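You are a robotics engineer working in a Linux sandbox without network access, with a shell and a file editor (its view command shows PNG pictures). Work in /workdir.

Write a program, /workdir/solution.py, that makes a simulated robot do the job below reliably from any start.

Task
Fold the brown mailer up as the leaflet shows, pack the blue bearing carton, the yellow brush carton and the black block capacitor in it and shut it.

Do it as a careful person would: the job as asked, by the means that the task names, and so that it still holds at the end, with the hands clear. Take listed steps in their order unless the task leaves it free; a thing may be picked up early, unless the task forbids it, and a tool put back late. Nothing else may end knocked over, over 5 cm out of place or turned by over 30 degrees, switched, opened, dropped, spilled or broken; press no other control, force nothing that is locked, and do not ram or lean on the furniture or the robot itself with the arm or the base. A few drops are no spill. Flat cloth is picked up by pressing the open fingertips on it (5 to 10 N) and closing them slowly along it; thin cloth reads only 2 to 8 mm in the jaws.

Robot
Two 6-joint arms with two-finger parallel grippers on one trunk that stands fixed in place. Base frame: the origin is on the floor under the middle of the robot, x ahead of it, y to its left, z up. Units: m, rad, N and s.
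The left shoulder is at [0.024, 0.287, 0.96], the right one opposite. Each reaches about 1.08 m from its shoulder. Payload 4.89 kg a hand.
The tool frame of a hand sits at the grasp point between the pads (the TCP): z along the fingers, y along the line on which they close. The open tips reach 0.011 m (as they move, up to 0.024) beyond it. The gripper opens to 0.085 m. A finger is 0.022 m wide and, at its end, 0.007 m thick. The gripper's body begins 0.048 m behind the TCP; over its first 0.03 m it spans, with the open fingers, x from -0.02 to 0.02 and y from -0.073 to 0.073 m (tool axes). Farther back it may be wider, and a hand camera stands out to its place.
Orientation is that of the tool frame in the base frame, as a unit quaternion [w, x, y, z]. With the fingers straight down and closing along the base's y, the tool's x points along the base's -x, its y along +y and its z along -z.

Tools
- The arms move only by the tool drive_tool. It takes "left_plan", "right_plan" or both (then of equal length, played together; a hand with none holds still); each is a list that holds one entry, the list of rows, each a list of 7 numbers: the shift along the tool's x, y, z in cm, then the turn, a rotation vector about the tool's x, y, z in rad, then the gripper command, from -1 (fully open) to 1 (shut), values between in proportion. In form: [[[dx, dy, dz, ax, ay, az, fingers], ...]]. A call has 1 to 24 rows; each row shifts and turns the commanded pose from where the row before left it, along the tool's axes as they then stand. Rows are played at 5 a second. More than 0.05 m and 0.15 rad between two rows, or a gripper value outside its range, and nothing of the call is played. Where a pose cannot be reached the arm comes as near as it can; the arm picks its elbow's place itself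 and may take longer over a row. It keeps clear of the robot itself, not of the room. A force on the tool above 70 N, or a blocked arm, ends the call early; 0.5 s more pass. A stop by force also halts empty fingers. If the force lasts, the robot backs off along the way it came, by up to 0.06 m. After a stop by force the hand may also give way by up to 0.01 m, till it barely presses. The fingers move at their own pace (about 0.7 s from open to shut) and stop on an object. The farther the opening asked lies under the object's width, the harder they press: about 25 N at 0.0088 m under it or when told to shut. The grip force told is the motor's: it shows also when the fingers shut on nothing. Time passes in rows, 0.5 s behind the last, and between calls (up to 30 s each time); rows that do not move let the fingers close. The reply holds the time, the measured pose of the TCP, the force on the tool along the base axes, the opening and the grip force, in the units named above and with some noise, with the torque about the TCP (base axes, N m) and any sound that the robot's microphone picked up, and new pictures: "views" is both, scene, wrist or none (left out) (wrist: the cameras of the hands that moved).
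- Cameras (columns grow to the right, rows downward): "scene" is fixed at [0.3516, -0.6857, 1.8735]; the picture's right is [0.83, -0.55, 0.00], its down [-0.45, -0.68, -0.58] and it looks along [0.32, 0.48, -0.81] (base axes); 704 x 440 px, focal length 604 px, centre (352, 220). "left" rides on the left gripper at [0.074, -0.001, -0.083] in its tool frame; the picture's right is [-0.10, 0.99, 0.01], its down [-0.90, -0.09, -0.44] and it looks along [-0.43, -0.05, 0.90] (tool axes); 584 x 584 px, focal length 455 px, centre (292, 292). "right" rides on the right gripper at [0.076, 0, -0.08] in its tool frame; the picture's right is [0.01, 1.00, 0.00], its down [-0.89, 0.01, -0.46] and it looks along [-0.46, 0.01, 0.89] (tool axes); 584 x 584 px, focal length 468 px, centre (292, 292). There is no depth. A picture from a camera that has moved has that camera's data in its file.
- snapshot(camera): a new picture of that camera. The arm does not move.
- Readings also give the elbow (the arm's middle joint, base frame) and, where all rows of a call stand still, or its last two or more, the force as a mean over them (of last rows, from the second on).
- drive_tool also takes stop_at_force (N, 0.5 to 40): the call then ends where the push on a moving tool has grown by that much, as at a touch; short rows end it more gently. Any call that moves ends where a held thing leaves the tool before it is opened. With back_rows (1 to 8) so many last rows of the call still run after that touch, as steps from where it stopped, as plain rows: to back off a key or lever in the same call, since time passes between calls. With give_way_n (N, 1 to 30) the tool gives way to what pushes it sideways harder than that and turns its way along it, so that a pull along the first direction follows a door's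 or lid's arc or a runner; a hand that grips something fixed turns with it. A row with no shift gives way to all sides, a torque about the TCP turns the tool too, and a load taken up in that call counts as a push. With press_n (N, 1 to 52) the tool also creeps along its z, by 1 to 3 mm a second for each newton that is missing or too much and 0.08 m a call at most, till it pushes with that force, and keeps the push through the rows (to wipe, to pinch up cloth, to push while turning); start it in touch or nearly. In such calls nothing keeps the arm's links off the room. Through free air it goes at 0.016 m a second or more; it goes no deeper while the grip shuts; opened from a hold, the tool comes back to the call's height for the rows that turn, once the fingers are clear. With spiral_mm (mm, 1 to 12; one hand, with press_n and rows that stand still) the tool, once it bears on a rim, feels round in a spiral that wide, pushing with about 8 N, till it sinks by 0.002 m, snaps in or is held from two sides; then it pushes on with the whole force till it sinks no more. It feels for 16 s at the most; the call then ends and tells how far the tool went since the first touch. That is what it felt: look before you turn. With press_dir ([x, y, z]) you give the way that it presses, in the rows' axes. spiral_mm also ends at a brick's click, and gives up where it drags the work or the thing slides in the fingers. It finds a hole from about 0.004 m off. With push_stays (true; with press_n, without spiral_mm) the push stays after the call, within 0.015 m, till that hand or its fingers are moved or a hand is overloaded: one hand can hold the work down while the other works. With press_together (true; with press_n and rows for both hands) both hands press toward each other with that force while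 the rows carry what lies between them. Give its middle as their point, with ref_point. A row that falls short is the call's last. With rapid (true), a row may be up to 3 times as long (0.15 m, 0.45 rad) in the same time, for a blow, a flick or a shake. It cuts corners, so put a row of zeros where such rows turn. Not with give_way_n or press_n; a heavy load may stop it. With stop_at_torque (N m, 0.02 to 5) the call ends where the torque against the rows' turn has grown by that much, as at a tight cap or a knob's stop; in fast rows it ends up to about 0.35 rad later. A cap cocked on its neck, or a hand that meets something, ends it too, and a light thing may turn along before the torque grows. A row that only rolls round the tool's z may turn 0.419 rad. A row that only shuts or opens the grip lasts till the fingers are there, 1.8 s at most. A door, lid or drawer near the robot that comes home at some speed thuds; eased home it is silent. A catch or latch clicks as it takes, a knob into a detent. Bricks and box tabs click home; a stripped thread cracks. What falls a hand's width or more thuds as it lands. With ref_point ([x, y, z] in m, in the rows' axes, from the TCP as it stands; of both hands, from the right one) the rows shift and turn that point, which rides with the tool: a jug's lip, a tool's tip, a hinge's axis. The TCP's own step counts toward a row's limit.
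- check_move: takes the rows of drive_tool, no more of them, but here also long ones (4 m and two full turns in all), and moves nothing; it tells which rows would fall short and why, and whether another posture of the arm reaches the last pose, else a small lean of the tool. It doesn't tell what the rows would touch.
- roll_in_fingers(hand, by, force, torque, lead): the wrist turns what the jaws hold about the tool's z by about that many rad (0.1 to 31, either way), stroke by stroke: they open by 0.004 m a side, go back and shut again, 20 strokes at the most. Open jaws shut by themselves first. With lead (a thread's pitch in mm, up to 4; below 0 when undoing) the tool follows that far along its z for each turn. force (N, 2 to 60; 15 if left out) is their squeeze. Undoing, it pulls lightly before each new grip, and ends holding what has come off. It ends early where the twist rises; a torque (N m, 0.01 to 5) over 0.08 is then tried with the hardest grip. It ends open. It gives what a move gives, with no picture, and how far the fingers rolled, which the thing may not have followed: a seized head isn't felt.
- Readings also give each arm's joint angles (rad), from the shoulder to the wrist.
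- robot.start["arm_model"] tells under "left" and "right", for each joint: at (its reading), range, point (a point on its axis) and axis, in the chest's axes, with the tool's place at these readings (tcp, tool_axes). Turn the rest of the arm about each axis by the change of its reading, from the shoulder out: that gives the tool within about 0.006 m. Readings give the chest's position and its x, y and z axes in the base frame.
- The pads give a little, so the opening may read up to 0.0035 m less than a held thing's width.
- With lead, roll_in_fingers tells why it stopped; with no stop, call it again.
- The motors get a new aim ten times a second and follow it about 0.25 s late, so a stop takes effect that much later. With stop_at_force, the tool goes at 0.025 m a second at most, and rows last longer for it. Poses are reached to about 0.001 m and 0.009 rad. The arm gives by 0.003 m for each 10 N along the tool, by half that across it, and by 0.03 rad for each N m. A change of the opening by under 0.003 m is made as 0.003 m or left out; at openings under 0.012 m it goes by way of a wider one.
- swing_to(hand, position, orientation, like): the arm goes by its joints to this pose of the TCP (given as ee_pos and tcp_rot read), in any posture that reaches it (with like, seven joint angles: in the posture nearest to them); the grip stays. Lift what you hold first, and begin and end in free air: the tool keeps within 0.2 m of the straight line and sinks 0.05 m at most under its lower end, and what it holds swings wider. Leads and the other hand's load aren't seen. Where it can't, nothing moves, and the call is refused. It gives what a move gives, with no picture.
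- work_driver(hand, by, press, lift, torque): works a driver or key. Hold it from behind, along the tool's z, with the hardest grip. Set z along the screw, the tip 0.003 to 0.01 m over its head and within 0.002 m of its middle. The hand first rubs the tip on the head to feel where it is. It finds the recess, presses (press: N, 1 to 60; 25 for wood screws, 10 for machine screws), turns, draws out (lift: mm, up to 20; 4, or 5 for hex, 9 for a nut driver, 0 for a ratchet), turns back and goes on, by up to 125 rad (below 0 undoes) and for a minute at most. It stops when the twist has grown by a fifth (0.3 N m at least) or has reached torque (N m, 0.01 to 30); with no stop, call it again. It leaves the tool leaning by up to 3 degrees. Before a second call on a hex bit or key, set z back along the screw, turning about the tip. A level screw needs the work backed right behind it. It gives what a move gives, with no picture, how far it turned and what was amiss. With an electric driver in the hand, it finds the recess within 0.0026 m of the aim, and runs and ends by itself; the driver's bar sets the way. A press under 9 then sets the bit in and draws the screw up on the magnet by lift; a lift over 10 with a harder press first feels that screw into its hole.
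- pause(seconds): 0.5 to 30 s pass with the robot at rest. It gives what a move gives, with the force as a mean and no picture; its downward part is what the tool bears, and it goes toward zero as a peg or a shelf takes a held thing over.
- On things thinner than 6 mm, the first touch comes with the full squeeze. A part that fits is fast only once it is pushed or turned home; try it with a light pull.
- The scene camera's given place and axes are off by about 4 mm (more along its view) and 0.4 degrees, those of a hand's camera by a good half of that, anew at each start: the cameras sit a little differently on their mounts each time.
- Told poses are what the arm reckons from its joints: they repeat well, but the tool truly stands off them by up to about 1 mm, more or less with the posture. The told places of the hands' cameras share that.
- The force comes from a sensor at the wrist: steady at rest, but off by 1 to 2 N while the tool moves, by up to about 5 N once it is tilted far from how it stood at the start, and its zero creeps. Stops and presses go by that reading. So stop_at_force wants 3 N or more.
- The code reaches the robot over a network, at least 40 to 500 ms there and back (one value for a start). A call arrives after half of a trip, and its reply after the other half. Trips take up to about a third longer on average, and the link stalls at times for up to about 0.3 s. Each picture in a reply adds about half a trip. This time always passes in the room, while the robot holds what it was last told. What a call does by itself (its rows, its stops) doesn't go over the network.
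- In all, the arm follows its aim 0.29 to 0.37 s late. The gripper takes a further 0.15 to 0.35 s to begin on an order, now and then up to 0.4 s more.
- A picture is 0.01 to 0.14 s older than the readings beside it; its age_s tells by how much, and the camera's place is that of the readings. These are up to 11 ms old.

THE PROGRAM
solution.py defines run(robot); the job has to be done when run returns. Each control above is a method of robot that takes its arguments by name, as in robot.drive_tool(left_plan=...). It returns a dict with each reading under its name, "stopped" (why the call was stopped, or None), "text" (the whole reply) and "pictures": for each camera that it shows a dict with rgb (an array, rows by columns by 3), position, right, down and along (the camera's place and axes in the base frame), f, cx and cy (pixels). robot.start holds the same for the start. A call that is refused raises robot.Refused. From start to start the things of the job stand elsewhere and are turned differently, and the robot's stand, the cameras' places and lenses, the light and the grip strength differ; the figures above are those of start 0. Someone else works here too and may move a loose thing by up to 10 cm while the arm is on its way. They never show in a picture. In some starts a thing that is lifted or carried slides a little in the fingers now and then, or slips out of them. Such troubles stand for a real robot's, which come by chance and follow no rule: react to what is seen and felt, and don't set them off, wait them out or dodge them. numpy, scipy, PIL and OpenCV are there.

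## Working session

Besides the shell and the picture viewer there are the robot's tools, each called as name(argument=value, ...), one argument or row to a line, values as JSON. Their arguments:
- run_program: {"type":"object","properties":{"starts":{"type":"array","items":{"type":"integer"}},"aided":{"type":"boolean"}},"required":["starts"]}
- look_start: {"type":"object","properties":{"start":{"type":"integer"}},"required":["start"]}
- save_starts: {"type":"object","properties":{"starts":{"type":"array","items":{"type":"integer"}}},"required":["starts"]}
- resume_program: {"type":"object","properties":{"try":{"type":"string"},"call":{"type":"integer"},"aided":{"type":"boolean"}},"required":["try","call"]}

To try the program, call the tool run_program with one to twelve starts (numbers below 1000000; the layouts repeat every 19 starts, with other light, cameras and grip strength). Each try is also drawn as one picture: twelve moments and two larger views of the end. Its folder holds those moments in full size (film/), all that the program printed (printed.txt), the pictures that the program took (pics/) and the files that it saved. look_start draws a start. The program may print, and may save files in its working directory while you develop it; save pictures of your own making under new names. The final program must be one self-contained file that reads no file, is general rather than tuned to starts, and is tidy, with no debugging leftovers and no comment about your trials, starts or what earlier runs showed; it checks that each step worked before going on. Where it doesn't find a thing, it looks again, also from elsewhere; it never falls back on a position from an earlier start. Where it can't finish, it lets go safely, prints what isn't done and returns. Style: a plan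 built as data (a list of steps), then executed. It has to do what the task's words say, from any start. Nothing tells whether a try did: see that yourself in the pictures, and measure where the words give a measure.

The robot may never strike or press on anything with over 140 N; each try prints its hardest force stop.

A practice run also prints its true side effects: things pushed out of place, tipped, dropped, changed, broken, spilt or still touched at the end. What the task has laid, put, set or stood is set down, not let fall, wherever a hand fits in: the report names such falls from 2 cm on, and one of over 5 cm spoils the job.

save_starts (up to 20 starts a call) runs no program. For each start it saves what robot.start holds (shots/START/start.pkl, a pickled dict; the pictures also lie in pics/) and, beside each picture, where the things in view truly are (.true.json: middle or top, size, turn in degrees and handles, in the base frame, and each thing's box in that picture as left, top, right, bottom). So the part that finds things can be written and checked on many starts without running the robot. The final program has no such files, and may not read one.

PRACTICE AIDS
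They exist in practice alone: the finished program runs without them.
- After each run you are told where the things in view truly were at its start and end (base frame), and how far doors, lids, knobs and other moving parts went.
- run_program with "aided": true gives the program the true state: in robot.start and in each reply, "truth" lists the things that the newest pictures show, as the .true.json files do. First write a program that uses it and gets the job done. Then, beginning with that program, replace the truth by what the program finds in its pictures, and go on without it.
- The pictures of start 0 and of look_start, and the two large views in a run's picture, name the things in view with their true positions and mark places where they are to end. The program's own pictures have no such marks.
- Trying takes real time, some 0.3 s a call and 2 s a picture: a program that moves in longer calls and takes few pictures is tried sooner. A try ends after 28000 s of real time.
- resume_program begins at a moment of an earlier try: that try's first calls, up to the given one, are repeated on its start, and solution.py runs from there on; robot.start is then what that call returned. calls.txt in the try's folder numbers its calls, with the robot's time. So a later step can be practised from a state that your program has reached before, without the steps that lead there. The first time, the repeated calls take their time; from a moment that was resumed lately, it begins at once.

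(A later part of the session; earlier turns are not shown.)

View /tmp/a.png

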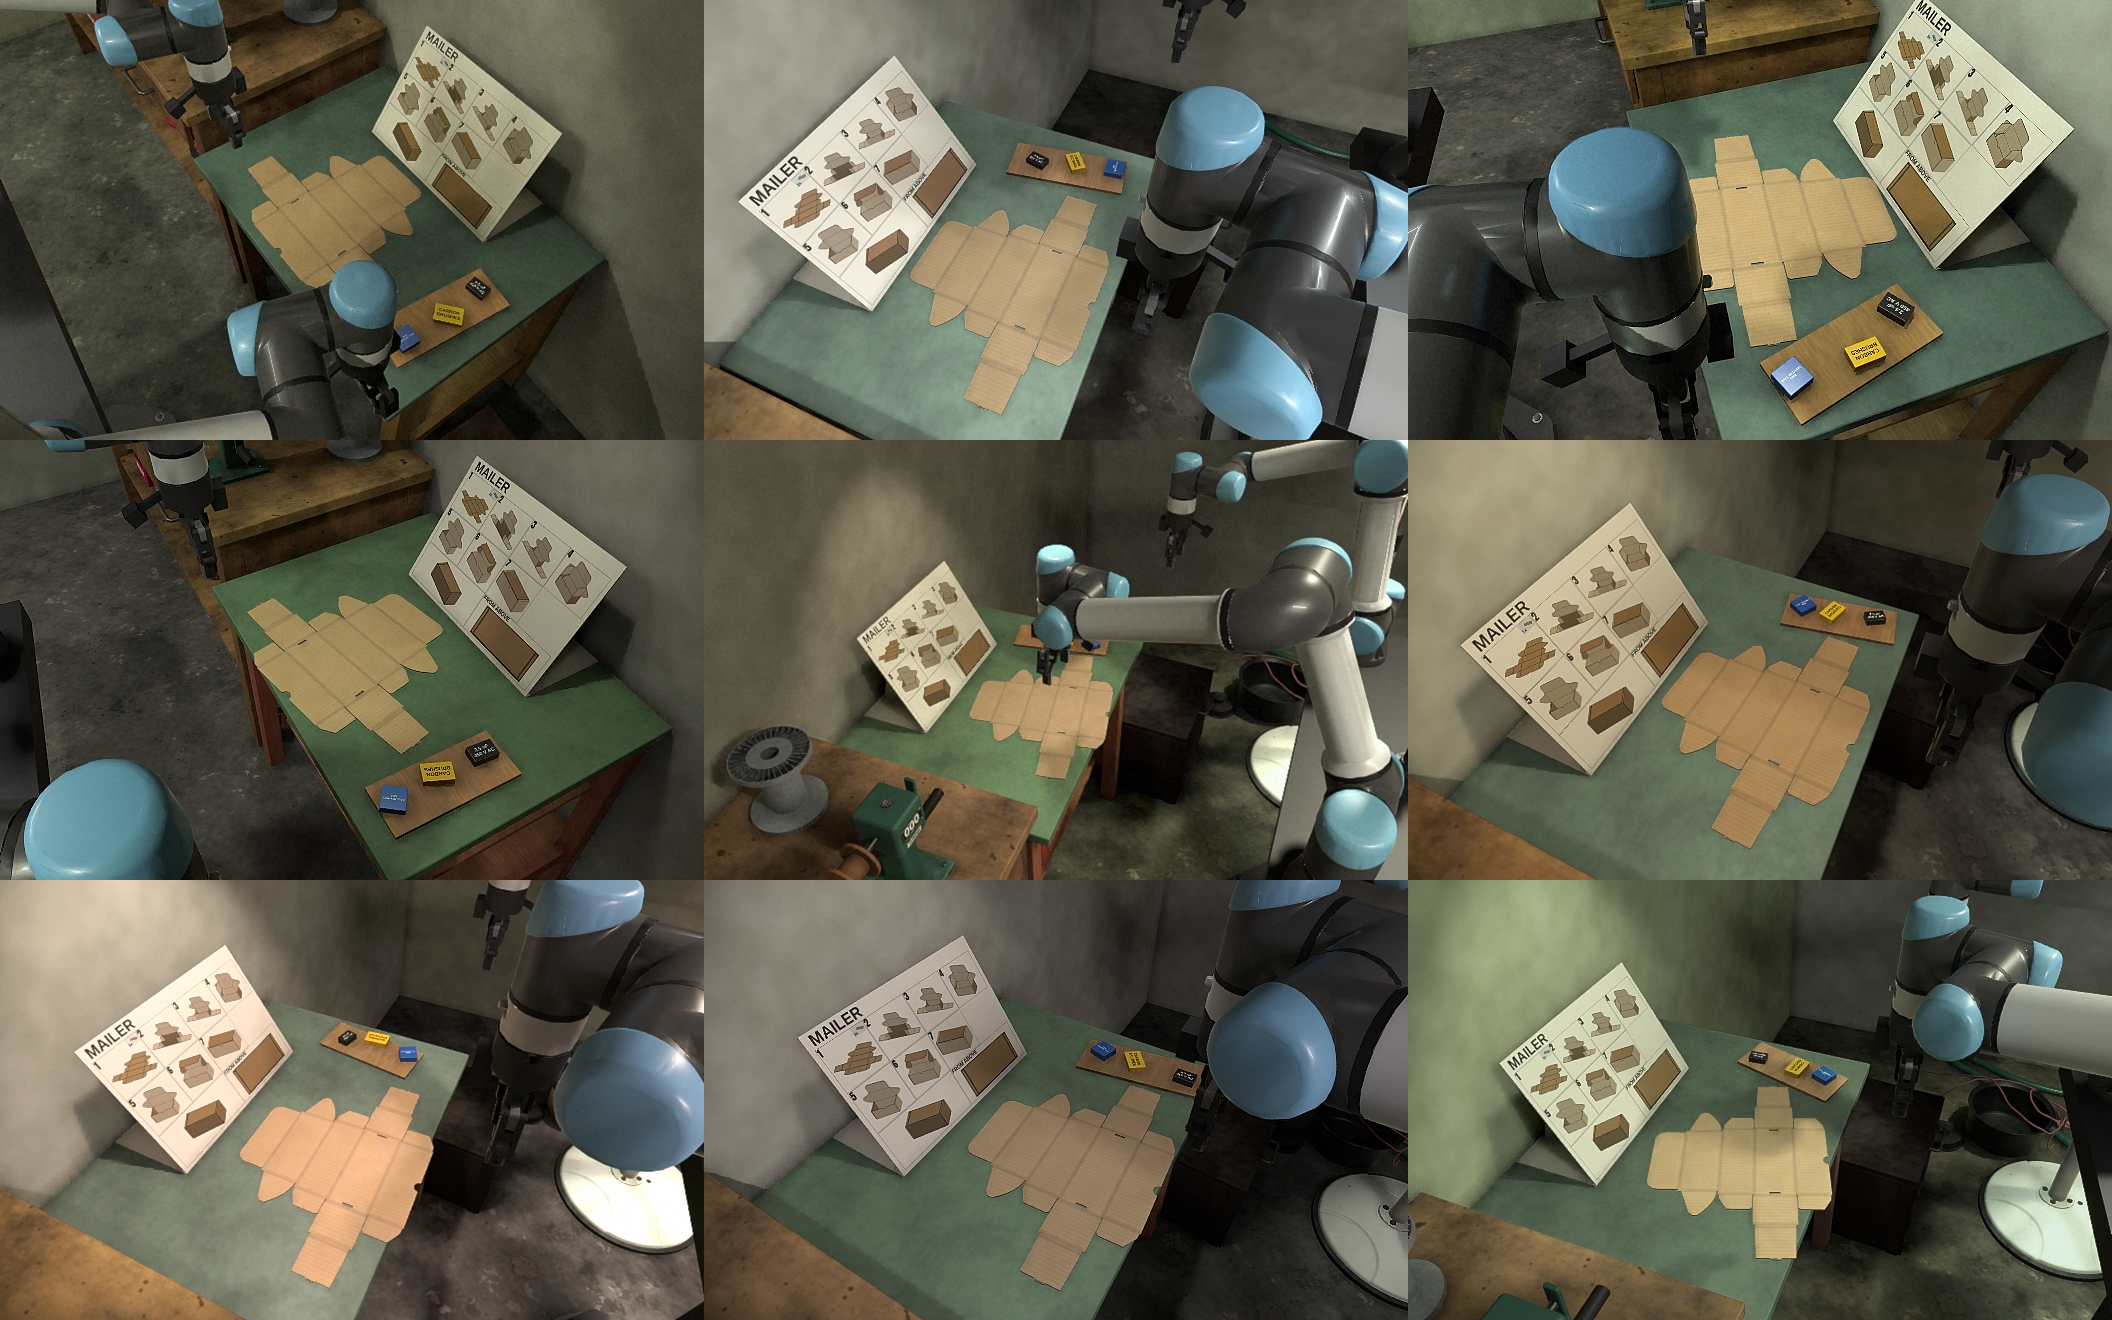

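```bash
mkdir -p /workdir/dev; cd /workdir; cat > solution.py <<'EOF'
import numpy as np
from scipy.spatial.transform import Rotation as Rot

def rot_of(q): return Rot.from_quat([q[1],q[2],q[3],q[0]]).as_matrix()
DOWN=np.diag([-1.,1.,-1.])
def Ry(a): return Rot.from_euler('y',a,degrees=True).as_matrix()
def Rz(a): return Rot.from_euler('z',a,degrees=True).as_matrix()

def run(robot):
    st=robot.start
    print([m for m in dir(robot) if not m.startswith('_')])
    print(st.get('truth'))
    def go(hand,p,R,g=-1):
        nonlocal st
        p0=np.array(st[hand+'_ee_pos']);R0=rot_of(st[hand+'_tcp_rot'])
        p=np.array(p,float)
        rv=Rot.from_matrix(R0.T@R).as_rotvec()
        n=int(max(np.linalg.norm(p-p0)/0.04,np.linalg.norm(rv)/0.13))+1
        rows=[];Rc=R0
        for i in range(n):
            d=Rc.T@(p-p0)/n*100
            rows.append([*d,*(rv/n),g]);Rc=Rc@Rot.from_rotvec(rv/n).as_matrix()
        st=robot.drive_tool(**{hand+'_plan':[[[float(x) for x in r] for r in rows]]})
        print(st['text'])
    go('right',[0.5,-0.45,1.05],DOWN)
    go('left',[0.72,0.012,1.05],Ry(25)@DOWN)
    r=robot.snapshot(camera='left'); print(r.keys(), r.get('truth'))
    go('left',[0.88,0.012,1.05],Ry(25)@DOWN)
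    r=robot.snapshot(camera='left'); print(r.get('truth'))
    for y in (0.1,0.0,-0.1):
        go('left',[0.88,y,1.02],Ry(-25)@DOWN)
        r=robot.snapshot(camera='left')
    for y in (-0.1,0.0,0.1):
        go('left',[0.96,y,1.03],Ry(-25)@DOWN)
        r=robot.snapshot(camera='left')
    for y in (0.1,0.0,-0.1):
        go('left',[0.92,y,0.92],Ry(-25)@DOWN)
        r=robot.snapshot(camera='left')
    r=robot.snapshot(camera='scene')
EOF
```

```text
(no output)
```

run_program(
  starts=[0],
  aided=true,
)

```text
start 0: the program ran to its end; ended at 33 s after 24 calls; force stops 0; side effects: none; picture: runs/002_start0/film.png
truly, at the start (base frame, m): brown mailer middle [0.726, 0.012, 0.729], turned -86.0 degrees; blue bearing carton middle [0.72, -0.328, 0.745], turned 178.0 degrees; brown mailer inside top [0.73, 0.012, 0.731], turned -86.0 degrees; yellow brush carton middle [0.824, -0.337, 0.745], turned -48.0 degrees; black block capacitor middle [0.916, -0.324, 0.746], turned -79.0 degrees; brown mailer left front ear middle [0.643, 0.119, 0.729], turned to -0.0 degrees (shut 90.0, open 0.0); brown mailer left outer wall middle [0.717, 0.146, 0.729], turned to -0.0 degrees (shut 90.0, open 0.0); brown mailer left wall top middle [0.714, 0.184, 0.729], turned to -0.0 degrees (shut 90.0, open 0.0); brown mailer front wall middle [0.649, 0.007, 0.729], turned to -0.0 degrees (shut 90.0, open 0.0); brown mailer left inner wall middle [0.711, 0.222, 0.729], turned to -0.0 degrees (shut 90.0, open 0.0); brown mailer left back ear middle [0.793, 0.13, 0.729], turned to 0.0 degrees (shut 90.0, open 0.0); brown mailer back wall middle [0.803, 0.017, 0.729], turned to -0.0 degrees (shut 90.0, open 0.0); brown mailer right front ear middle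 [0.658, -0.106, 0.729], turned to -0.0 degrees (shut 90.0, open 0.0); brown mailer left lid wing middle [0.868, 0.134, 0.729], turned to 0.0 degrees (shut 90.0, open 0.0); order board middle [0.816, -0.325, 0.733], turned -95.0 degrees; brown mailer right inner wall middle [0.74, -0.198, 0.729], turned to -0.0 degrees (shut 90.0, open 0.0)
truly, at the end (base frame, m): brown mailer middle [0.726, 0.012, 0.729], turned -86.0 degrees; blue bearing carton middle [0.72, -0.328, 0.745], turned 178.0 degrees; brown mailer inside top [0.73, 0.012, 0.731], turned -86.0 degrees; yellow brush carton middle [0.824, -0.337, 0.745], turned -48.0 degrees; black block capacitor middle [0.916, -0.324, 0.746], turned -79.0 degrees; brown mailer right lid wing middle [0.883, -0.09, 0.729], turned to 0.0 degrees (shut 90.0, open 0.0); mailer leaflet middle [1.101, -0.024, 0.861], turned -89.0 degrees; brown mailer lid middle [0.878, 0.022, 0.729], turned to -0.0 degrees (shut 90.0, open 0.0); brown mailer tuck flap middle [0.949, 0.027, 0.729], turned to -0.0 degrees (shut 90.0, open 0.0); brown mailer right back ear middle [0.808, -0.096, 0.729], turned to 0.0 degrees (shut 90.0, open 0.0); brown mailer back wall middle [0.803, 0.017, 0.729], turned to -0.0 degrees (shut 90.0, open 0.0); brown mailer right outer wall middle [0.735, -0.122, 0.729], turned to -0.0 degrees (shut 90.0, open 0.0); brown mailer right wall top middle [0.737, -0.161, 0.729], turned to -0.0 degrees (shut 90.0, open 0.0); brown mailer right inner wall middle [0.74, -0.198, 0.729], turned to -0.0 degrees (shut 90.0, open 0.0); brown mailer left lid wing middle [0.868, 0.134, 0.729], turned to 0.0 degrees (shut 90.0, open 0.0); brown mailer left back ear middle [0.793, 0.13, 0.729], turned to 0.0 degrees (shut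 90.0, open 0.0)
truly, parts that move: brown mailer left front ear turns from 90 (shut) to 0 (open) degrees: -0 at the start, -0 to -0 on the way, -0 at the end; brown mailer left outer wall turns from 90 (shut) to 0 (open) degrees: -0 at the start, -0 to -0 on the way, -0 at the end; brown mailer left wall top turns from 90 (shut) to 0 (open) degrees: -0 at the start, -0 to -0 on the way, -0 at the end; brown mailer front wall turns from 90 (shut) to 0 (open) degrees: -0 at the start, -0 to -0 on the way, -0 at the end; brown mailer left inner wall turns from 90 (shut) to 0 (open) degrees: -0 at the start, -0 to -0 on the way, -0 at the end; brown mailer left back ear turns from 90 (shut) to 0 (open) degrees: 0 at the start, 0 to 0 on the way, 0 at the end; brown mailer back wall turns from 90 (shut) to 0 (open) degrees: -0 at the start, -0 to -0 on the way, -0 at the end; brown mailer right front ear turns from 90 (shut) to 0 (open) degrees: -0 at the start, -0 to -0 on the way, -0 at the end
1], [0.0001, 0.0001, 1.0]]
time: 25.9
left_ee_pos: [0.9201, 0.1, 0.9213]
left_tcp_rot: [0.219, 0.0, 0.976, 0.0]
left_contact_force: [0.0, 0.6, 1.0]
left_moment: [-0.1, 0.05, -0.04]
left_width: 0.0853
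left_grasp_force: 0.0
left_joint angles: [0.236, 0.942, 0.0, 0.916, 2.288, 1.67, 0.215]
left_elbow: [0.3929, 0.333, 1.21]
right_ee_pos: [0.4999, -0.4494, 1.0504]
right_tcp_rot: [-0.001, -0.001, 1.0, 0.0]
right_contact_force: [0.1, -0.1, -0.1]
right_moment: [0.01, 0.02, -0.01]
right_width: 0.0853
right_grasp_force: 0.0
right_joint angles: [-0.375, -0.145, 0.0, 1.943, 1.796, 1.571, -0.377]
right_elbow: [0.0051, -0.3909, 1.3811]
left joints allow a turn about the tool's z of: [3.142, -2.793]
chest position: [0.0, 0.0, 0.9601]
chest axes: [[1.0, 0.0, 0.0], [0.0, 1.0, 0.0], [0.0, 0.0, 1.0]]
time: 28.5
left_ee_pos: [0.9197, 0.0001, 0.9187]
left_tcp_rot: [0.216, 0.0, 0.976, 0.001]
left_contact_force: [0.7, 0.7, 0.4]
left_moment: [-0.11, 0.12, -0.03]
left_width: 0.0853
left_grasp_force: 0.1
left_joint angles: [0.351, 1.089, 0.0, 0.632, 2.133, 1.719, 0.321]
left_elbow: [0.4109, 0.284, 1.157]
right_ee_pos: [0.4997, -0.4498, 1.0504]
right_tcp_rot: [-0.001, 0.0, 1.0, 0.0]
right_contact_force: [0.0, 0.2, 0.0]
right_moment: [-0.03, 0.0, 0.0]
right_width: 0.0853
right_grasp_force: 0.0
right_joint angles: [-0.375, -0.145, 0.0, 1.943, 1.796, 1.573, -0.377]
right_elbow: [0.0051, -0.3911, 1.3801]
left joints allow a turn about the tool's z of: [3.316, -2.618]
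chest position: [0.0, -0.0001, 0.9601]
chest axes: [[1.0, -0.0001, 0.0], [0.0001, 1.0, 0.0], [0.0, 0.0, 1.0]]
time: 31.1
left_ee_pos: [0.9191, -0.0797, 0.9197]
left_tcp_rot: [0.216, 0.0, 0.976, 0.001]
left_contact_force: [0.1, 0.6, 1.0]
left_moment: [-0.09, 0.08, -0.05]
left_width: 0.0853
left_grasp_force: 0.1
left_joint angles: [0.435, 1.382, 0.0, 0.035, 1.817, 1.751, 0.4]
left_elbow: [0.4362, 0.2381, 1.04]
left hand out of reach, approached as far as the arm can: row 3 (row 3: joint 3 at its end (1 is at the shoulder); short by 0.02 m and 0.0 rad)
right_ee_pos: [0.4998, -0.4494, 1.0504]
right_tcp_rot: [-0.001, -0.001, 1.0, 0.0]
right_contact_force: [0.1, 0.2, 0.5]
right_moment: [-0.02, 0.01, -0.01]
right_width: 0.0853
right_grasp_force: 0.0
right_joint angles: [-0.375, -0.145, 0.0, 1.943, 1.796, 1.571, -0.377]
right_elbow: [0.005, -0.3911, 1.3811]
left joints allow a turn about the tool's z of: [3.316, -2.618]
chest position: [0.0, 0.0, 0.9601]
chest axes: [[1.0, -0.0001, 0.0], [0.0001, 1.0, -0.0001], [0.0, 0.0001, 1.0]]
```

```bash
cd /workdir; ls -R runs/002_start0; cat runs/002_start0/calls.txt; head -c 400 runs/002_start0/printed.txt; grep -n dict_keys runs/002_start0/printed.txt | cut -c1-900
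```

```text
runs/002_start0:
calls.txt
film
film.png
pics
printed.txt
solution.py

runs/002_start0/film:
00_0s.png
01_6s.png
02_6s.png
03_12s.png
04_18s.png
05_18s.png
06_23s.png
07_23s.png
08_29s.png
09_33s.png
10_33s.png
11_33s.png

runs/002_start0/pics:
000_left.json
000_left.png
000_right.json
000_right.png
000_scene.json
000_scene.png
003_left.json
003_left.png
006_left.json
006_left.png
008_left.json
008_left.png
011_left.json
011_left.png
013_left.json
013_left.png
016_left.json
016_left.png
018_left.json
018_left.png
021_left.json
021_left.png
023_left.json
023_left.png
026_left.json
026_left.png
028_left.json
028_left.png
029_scene.json
029_scene.png
1 1.5 s drive_tool
2 3.8 s drive_tool
3 4.3 s snapshot
4 6.0 s drive_tool
5 6.8 s snapshot
6 9.8 s drive_tool
7 10.3 s snapshot
8 12.5 s drive_tool
9 13.0 s snapshot
10 15.6 s drive_tool
11 16.1 s snapshot
12 17.9 s drive_tool
13 18.4 s snapshot
14 20.3 s drive_tool
15 20.8 s snapshot
16 23.3 s drive_tool
17 23.8 s snapshot
18 25.9 s drive_tool
19 26.4 s snapshot
20 28.5 s drive_tool
21 29.1 s snapshot
22 31.1 s drive_tool
23 31.8 s snapshot
24 32.5 s snapshot
['Refused', 'start']
[{'name': 'brown mailer', 'centre': [0.726, 0.012, 0.729], 'size': [0.196, 0.083, 0.003], 'yaw': -86.0, 'tilt': 0, 'foot_top_z': [0.728, 0.731]}, {'name': 'blue bearing carton', 'centre': [0.72, -0.328, 0.745], 'size': [0.044, 0.044, 0.016], 'yaw': 178.0, 'tilt': 0, 'foot_top_z': [0.737, 0.753]}, {'name': 'brown mailer inside', 'top': [0.73, 0.012, 0.731], 'size': [0.152, 0.0544:dict_keys(['stopped', 'text', 'taken', 'truth', 'pictures']) [{'name': 'brown mailer', 'centre': [0.726, 0.012, 0.729], 'size': [0.196, 0.083, 0.003], 'yaw': -86.0, 'tilt': 0, 'foot_top_z': [0.728, 0.731]}, {'name': 'blue bearing carton', 'centre': [0.72, -0.328,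 0.745], 'size': [0.044, 0.044, 0.016], 'yaw': 178.0, 'tilt': 0, 'foot_top_z': [0.737, 0.753]}, {'name': 'brown mailer inside', 'top': [0.73, 0.012, 0.731], 'size': [0.152, 0.056], 'yaw': -86.0}, {'name': 'yellow brush carton', 'centre': [0.824, -0.337, 0.745], 'size': [0.059, 0.038, 0.015], 'yaw': -48.0, 'tilt': 0, 'foot_top_z': [0.737, 0.753]}, {'name': 'black block capacitor', 'centre': [0.916, -0.324, 0.746], 'size': [0.045, 0.031, 0.016], 'yaw': -79.0, 'tilt': 0, 'foot_top_z': [0.737, 0.754]}, {'name': 'brown mailer front wall', 'centre': [0.649, 0.007, 0.729], 'moves': 'turns', 'axis': [-0.07, 1.0, 0.0], 'pivot': [0.684,
```

View /workdir/runs/002_start0/film.png

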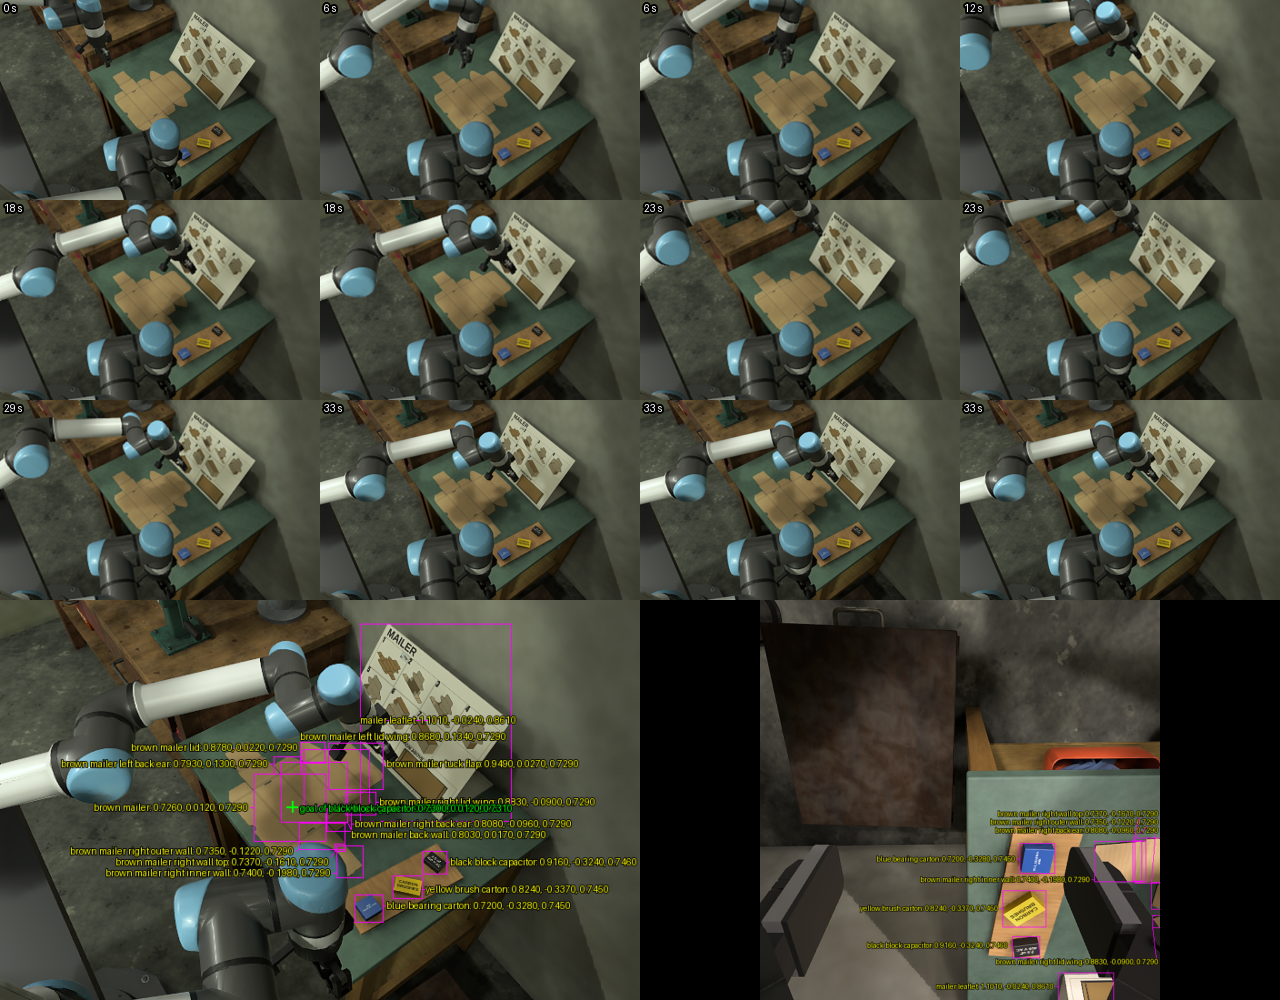

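```bash
cd /workdir; python3 -c "
from PIL import Image
import numpy as np
L=lambda n:np.array(Image.open(f'runs/002_start0/pics/{n:03d}_left.png').convert('RGB'))[::-1,::-1]
Image.fromarray(np.vstack([np.hstack([L(21),L(18),L(16)]),np.hstack([L(23),L(26),L(28)])])).save('/tmp/a.png')
Image.fromarray(np.hstack([L(3),L(6)])).resize((1752,876)).save('/tmp/b.png')
"
```

```text
(no output)
```

View /tmp/a.png

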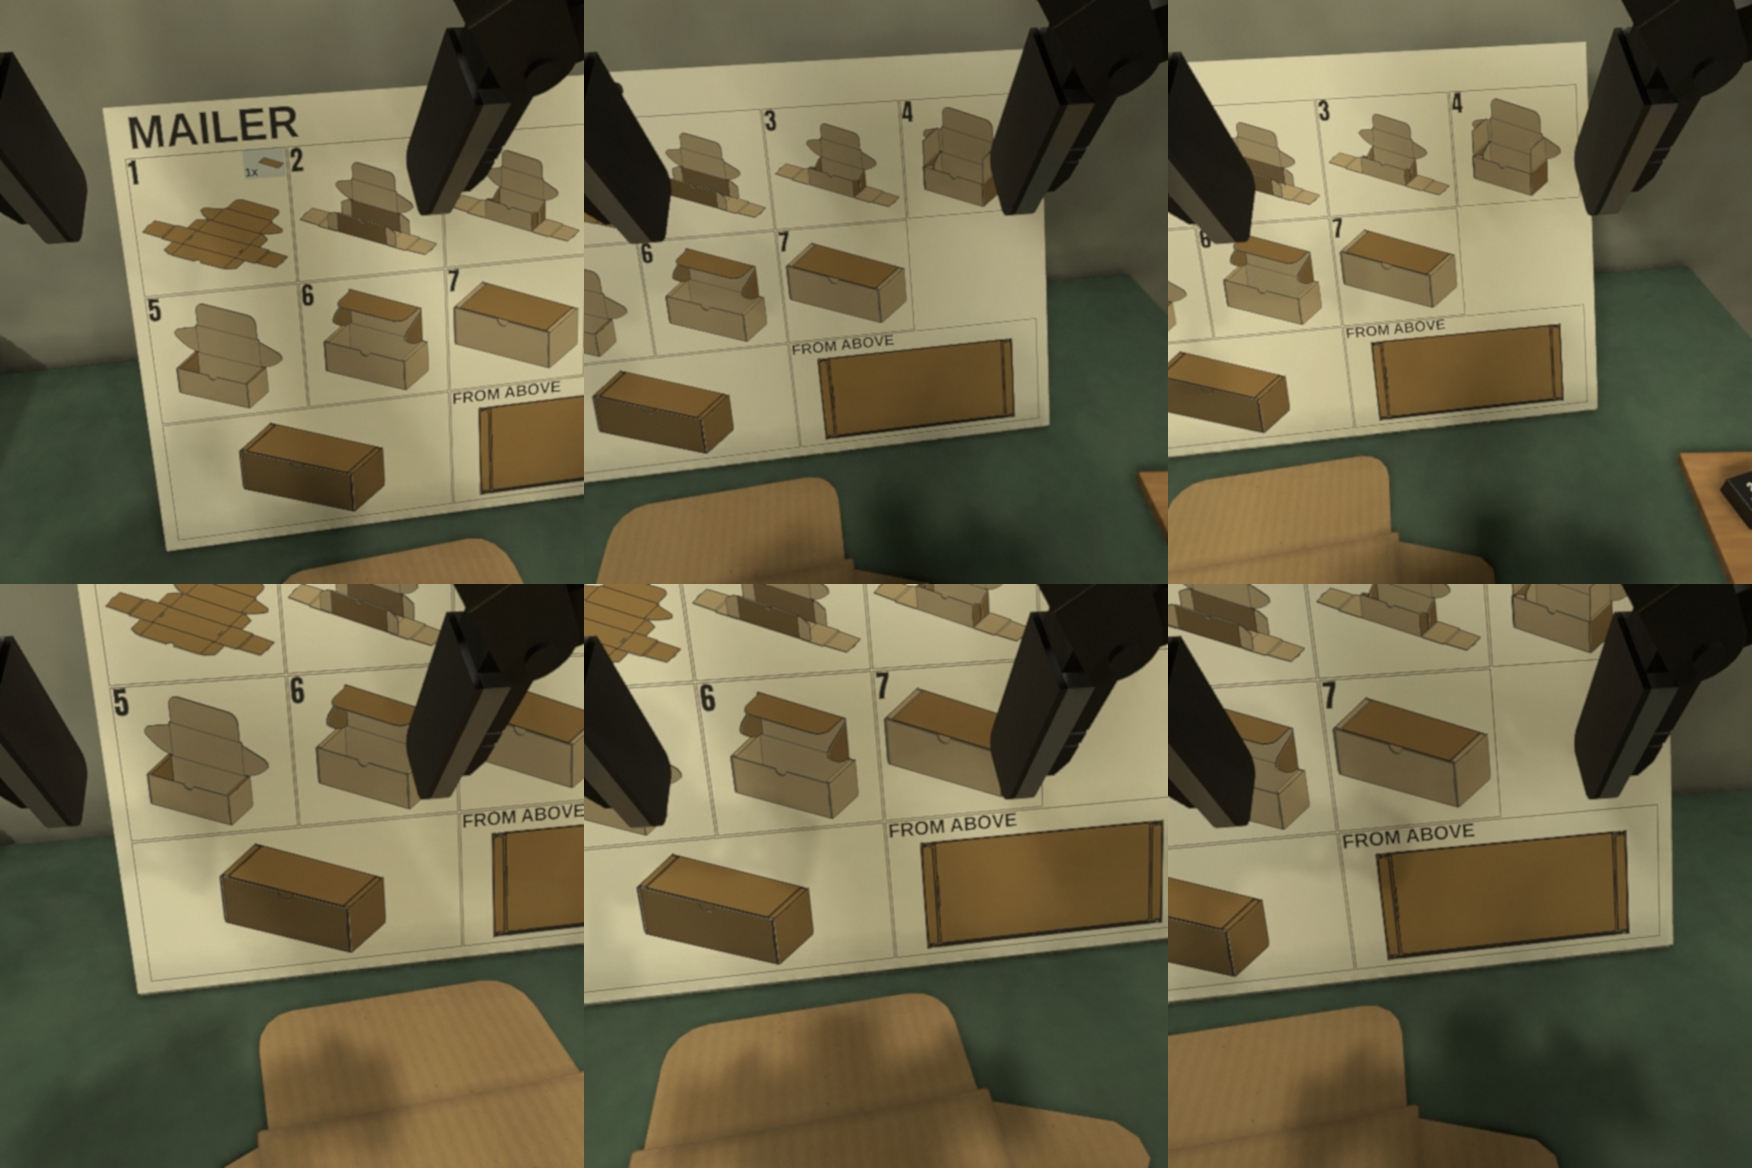

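View /tmp/b.png

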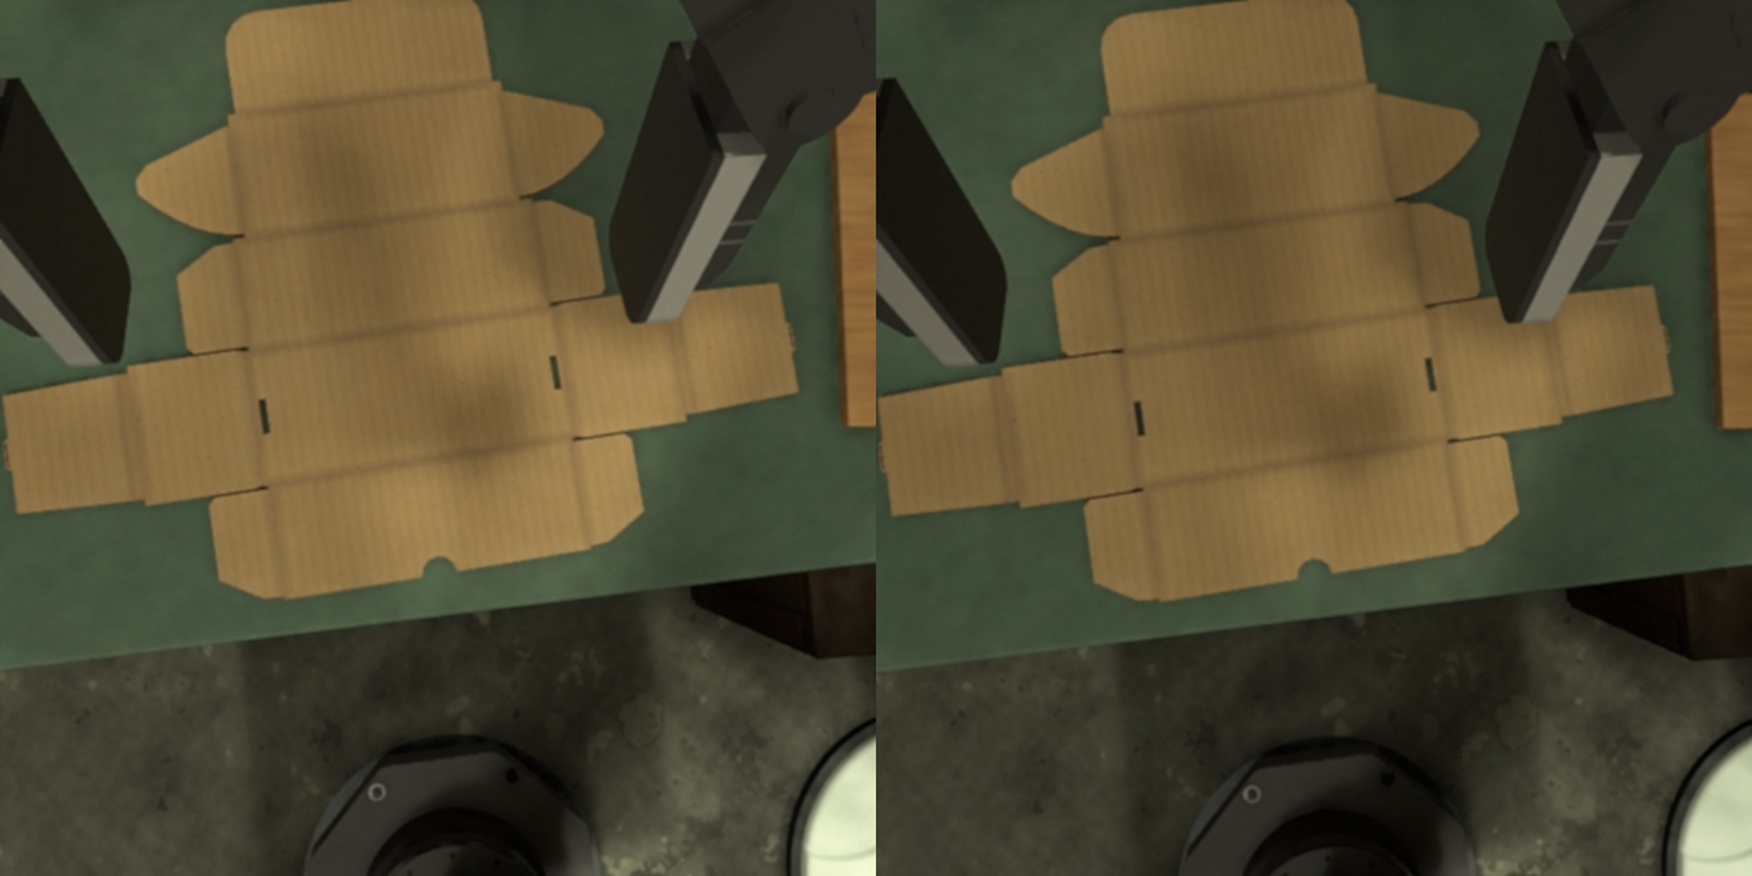

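```bash
cd /workdir; pip list 2>/dev/null | head -40; cat > dev/geo.py <<'EOF'
import json,numpy as np,collections
acc=collections.defaultdict(list)
for s in range(19):
    th={}
    for c in ['scene','left','right']:
        for t in json.load(open(f'shots/{s}/pics/000_{c}.true.json'))['things']: th[t['name']]=t
    c=np.array(th['brown mailer']['centre'][:2])
    d=np.array(th['brown mailer left inner wall']['centre'][:2])-c
    v=d/np.linalg.norm(d);u=np.array([v[1],-v[0]])
    for n,t in th.items():
        if 'pivot' in t:
            f=lambda p:[(np.array(p[:2])-c)@u,(np.array(p[:2])-c)@v]
            acc[n].append(f(t['pivot'])+f(t['centre'])+(f(t['handles'][0]) if 'handles' in t else [0,0]))
for n,a in sorted(acc.items()): print(n,len(a),np.round(np.mean(a,0)*1000,1))
EOF
python3 dev/geo.py; grep -o "{'name': 'brown mailer \(lid\|tuck flap\)'[^}]*}" runs/002_start0/printed.txt | head -2;  grep -o "{'name': 'mailer leaflet[^}]*}" runs/002_start0/printed.txt | head -1; sed -n 45,66p runs/002_start0/printed.txt | cut -c1-400
cat > dev/rect.py <<'EOF'
import json,numpy as np,cv2,sys
def load(p):
    d=json.load(open(p+'.json'));d={k:np.array(v) for k,v in d.items()};d['rgb']=cv2.imread(p+'.png')[...,::-1].copy();return d
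def project(pic,P):
    d=P-pic['position'];z=d@pic['along']
    return np.stack([pic['cx']+pic['f']*(d@pic['right'])/z,pic['cy']+pic['f']*(d@pic['down'])/z],-1)
if __name__=='__main__':
    pic=load('runs/002_start0/pics/003_left')
    a=np.radians(4);u=np.array([np.cos(a),np.sin(a),0]);v=np.array([-np.sin(a),np.cos(a),0])
    U,V=np.meshgrid(np.arange(280,-140,-1/3)/1000,np.arange(270,-270,-1/3)/1000,indexing='ij')
    P=np.array([0.726,0.012,0.731])+U[...,None]*u+V[...,None]*v
    m=project(pic,P).astype(np.float32)-0.5
    im=cv2.remap(pic['rgb'],m[...,0],m[...,1],cv2.INTER_CUBIC)
    im=np.clip(im*1.5,0,255).astype(np.uint8)
    for x in range(-140,281,20):
        r=(280-x)*3;im[max(r-0,0):r+1,::4]=255;cv2.putText(im,str(x),(2,r),0,.4,(255,255,0))
    for x in range(-260,261,20):
        r=(270-x)*3;im[::4,r:r+1]=255;cv2.putText(im,str(x),(r,12),0,.4,(255,255,0))
    cv2.imwrite('/tmp/a.png',im[...,::-1])
EOF
python3 dev/rect.py
```

```text
brown mailer back wall 16 [41.5 -0.1 77.  -0.   0.   0. ]
brown mailer front wall 19 [-41.5  -0.1 -76.8   0.    0.    0. ]
brown mailer left back ear 17 [ 77.7  94.9  75.1 112.8  71.7 124.3]
brown mailer left front ear 19 [-77.8  94.9 -75.2 112.9 -71.7 124.5]
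brown mailer left inner wall 19 [ 0.000e+00  1.760e+02 -0.000e+00  2.107e+02  1.000e-01  2.382e+02]
brown mailer left lid wing 5 [150.6  86.5 150.6 111.5 155.2 140.9]
brown mailer left outer wall 19 [0.000e+00 9.850e+01 1.000e-01 1.339e+02 0.000e+00 0.000e+00]
brown mailer left wall top 19 [-1.000e-01  1.693e+02  1.000e-01  1.729e+02  0.000e+00  0.000e+00]
brown mailer lid 1 [ 1.128e+02  0.000e+00  1.521e+02 -1.000e-01  0.000e+00  0.000e+00]
brown mailer right back ear 4 [  77.5  -94.8   75.  -112.7   71.3 -124.3]
brown mailer right front ear 17 [ -77.7  -94.9  -75.2 -112.8  -71.8 -124.6]
brown mailer right inner wall 15 [-1.000e-01 -1.760e+02 -1.000e-01 -2.107e+02 -1.000e-01 -2.381e+02]
brown mailer right outer wall 9 [  -0.2  -98.2   -0.2 -134.     0.     0. ]
brown mailer right wall top 15 [-1.000e-01 -1.693e+02 -1.000e-01 -1.727e+02  0.000e+00  0.000e+00]
brown mailer tuck flap 1 [192.3  -0.5 224.4  -0.7 248.1  -0.8]
{'name': 'brown mailer lid', 'centre': [0.878, 0.022, 0.729], 'moves': 'turns', 'axis': [0.07, -1.0, 0.0], 'pivot': [0.838, 0.02, 0.729], 'now': -0.0, 'shut_open': [90.0, 0.0]}
{'name': 'brown mailer lid', 'centre': [0.878, 0.022, 0.729], 'moves': 'turns', 'axis': [0.07, -1.0, 0.0], 'pivot': [0.838, 0.02, 0.729], 'now': -0.0, 'shut_open': [90.0, 0.0]}
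time: 6.0
left_ee_pos: [0.7105, 0.0223, 1.0468]
left_tcp_rot: [-0.196, 0.002, 0.981, 0.0]
left_contact_force: [-0.7, -0.4, 0.3]
left_moment: [0.04, -0.11, -0.02]
left_width: 0.0853
left_grasp_force: 0.1
left_joint angles: [0.332, 1.119, 0.0, 0.028, 0.771, 1.445, 0.305]
left_elbow: [0.4191, 0.289, 1.1451]
left hand out of reach, approached as far as the arm can: row 1 (row 1: joint 3 at its end (1 is at the shoulder); short by 0.033 m and 0.017 rad)
right_ee_pos: [0.4999, -0.4494, 1.0504]
right_tcp_rot: [-0.001, -0.001, 1.0, 0.0]
right_contact_force: [-0.3, -0.1, -0.4]
right_moment: [0.01, -0.05, -0.01]
right_width: 0.0853
right_grasp_force: 0.1
right_joint angles: [-0.375, -0.145, 0.0, 1.943, 1.796, 1.571, -0.377]
right_elbow: [0.0051, -0.3909, 1.3811]
left joints allow a turn about the tool's z of: [3.316, -2.618]
chest position: [0.0, 0.0, 0.9601]
chest axes: [[1.0, 0.0, 0.0], [0.0, 1.0, 0.0], [0.0, 0.0, 1.0]]
[{'name': 'brown mailer', 'centre': [0.726, 0.012, 0.729], 'size': [0.196, 0.083, 0.003], 'yaw': -86.0, 'tilt': 0, 'foot_top_z': [0.728, 0.731]}, {'name': 'blue bearing carton', 'centre': [0.72, -0.328, 0.745], 'size': [0.044, 0.044, 0.016], 'yaw': 178.0, 'tilt': 0, 'foot_top_z': [0.737, 0.753]}, {'name': 'brown mailer inside', 'top': [0.73, 0.012, 0.731], 'size': [0.152, 0.056], 'yaw': -86.0}, {'
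```

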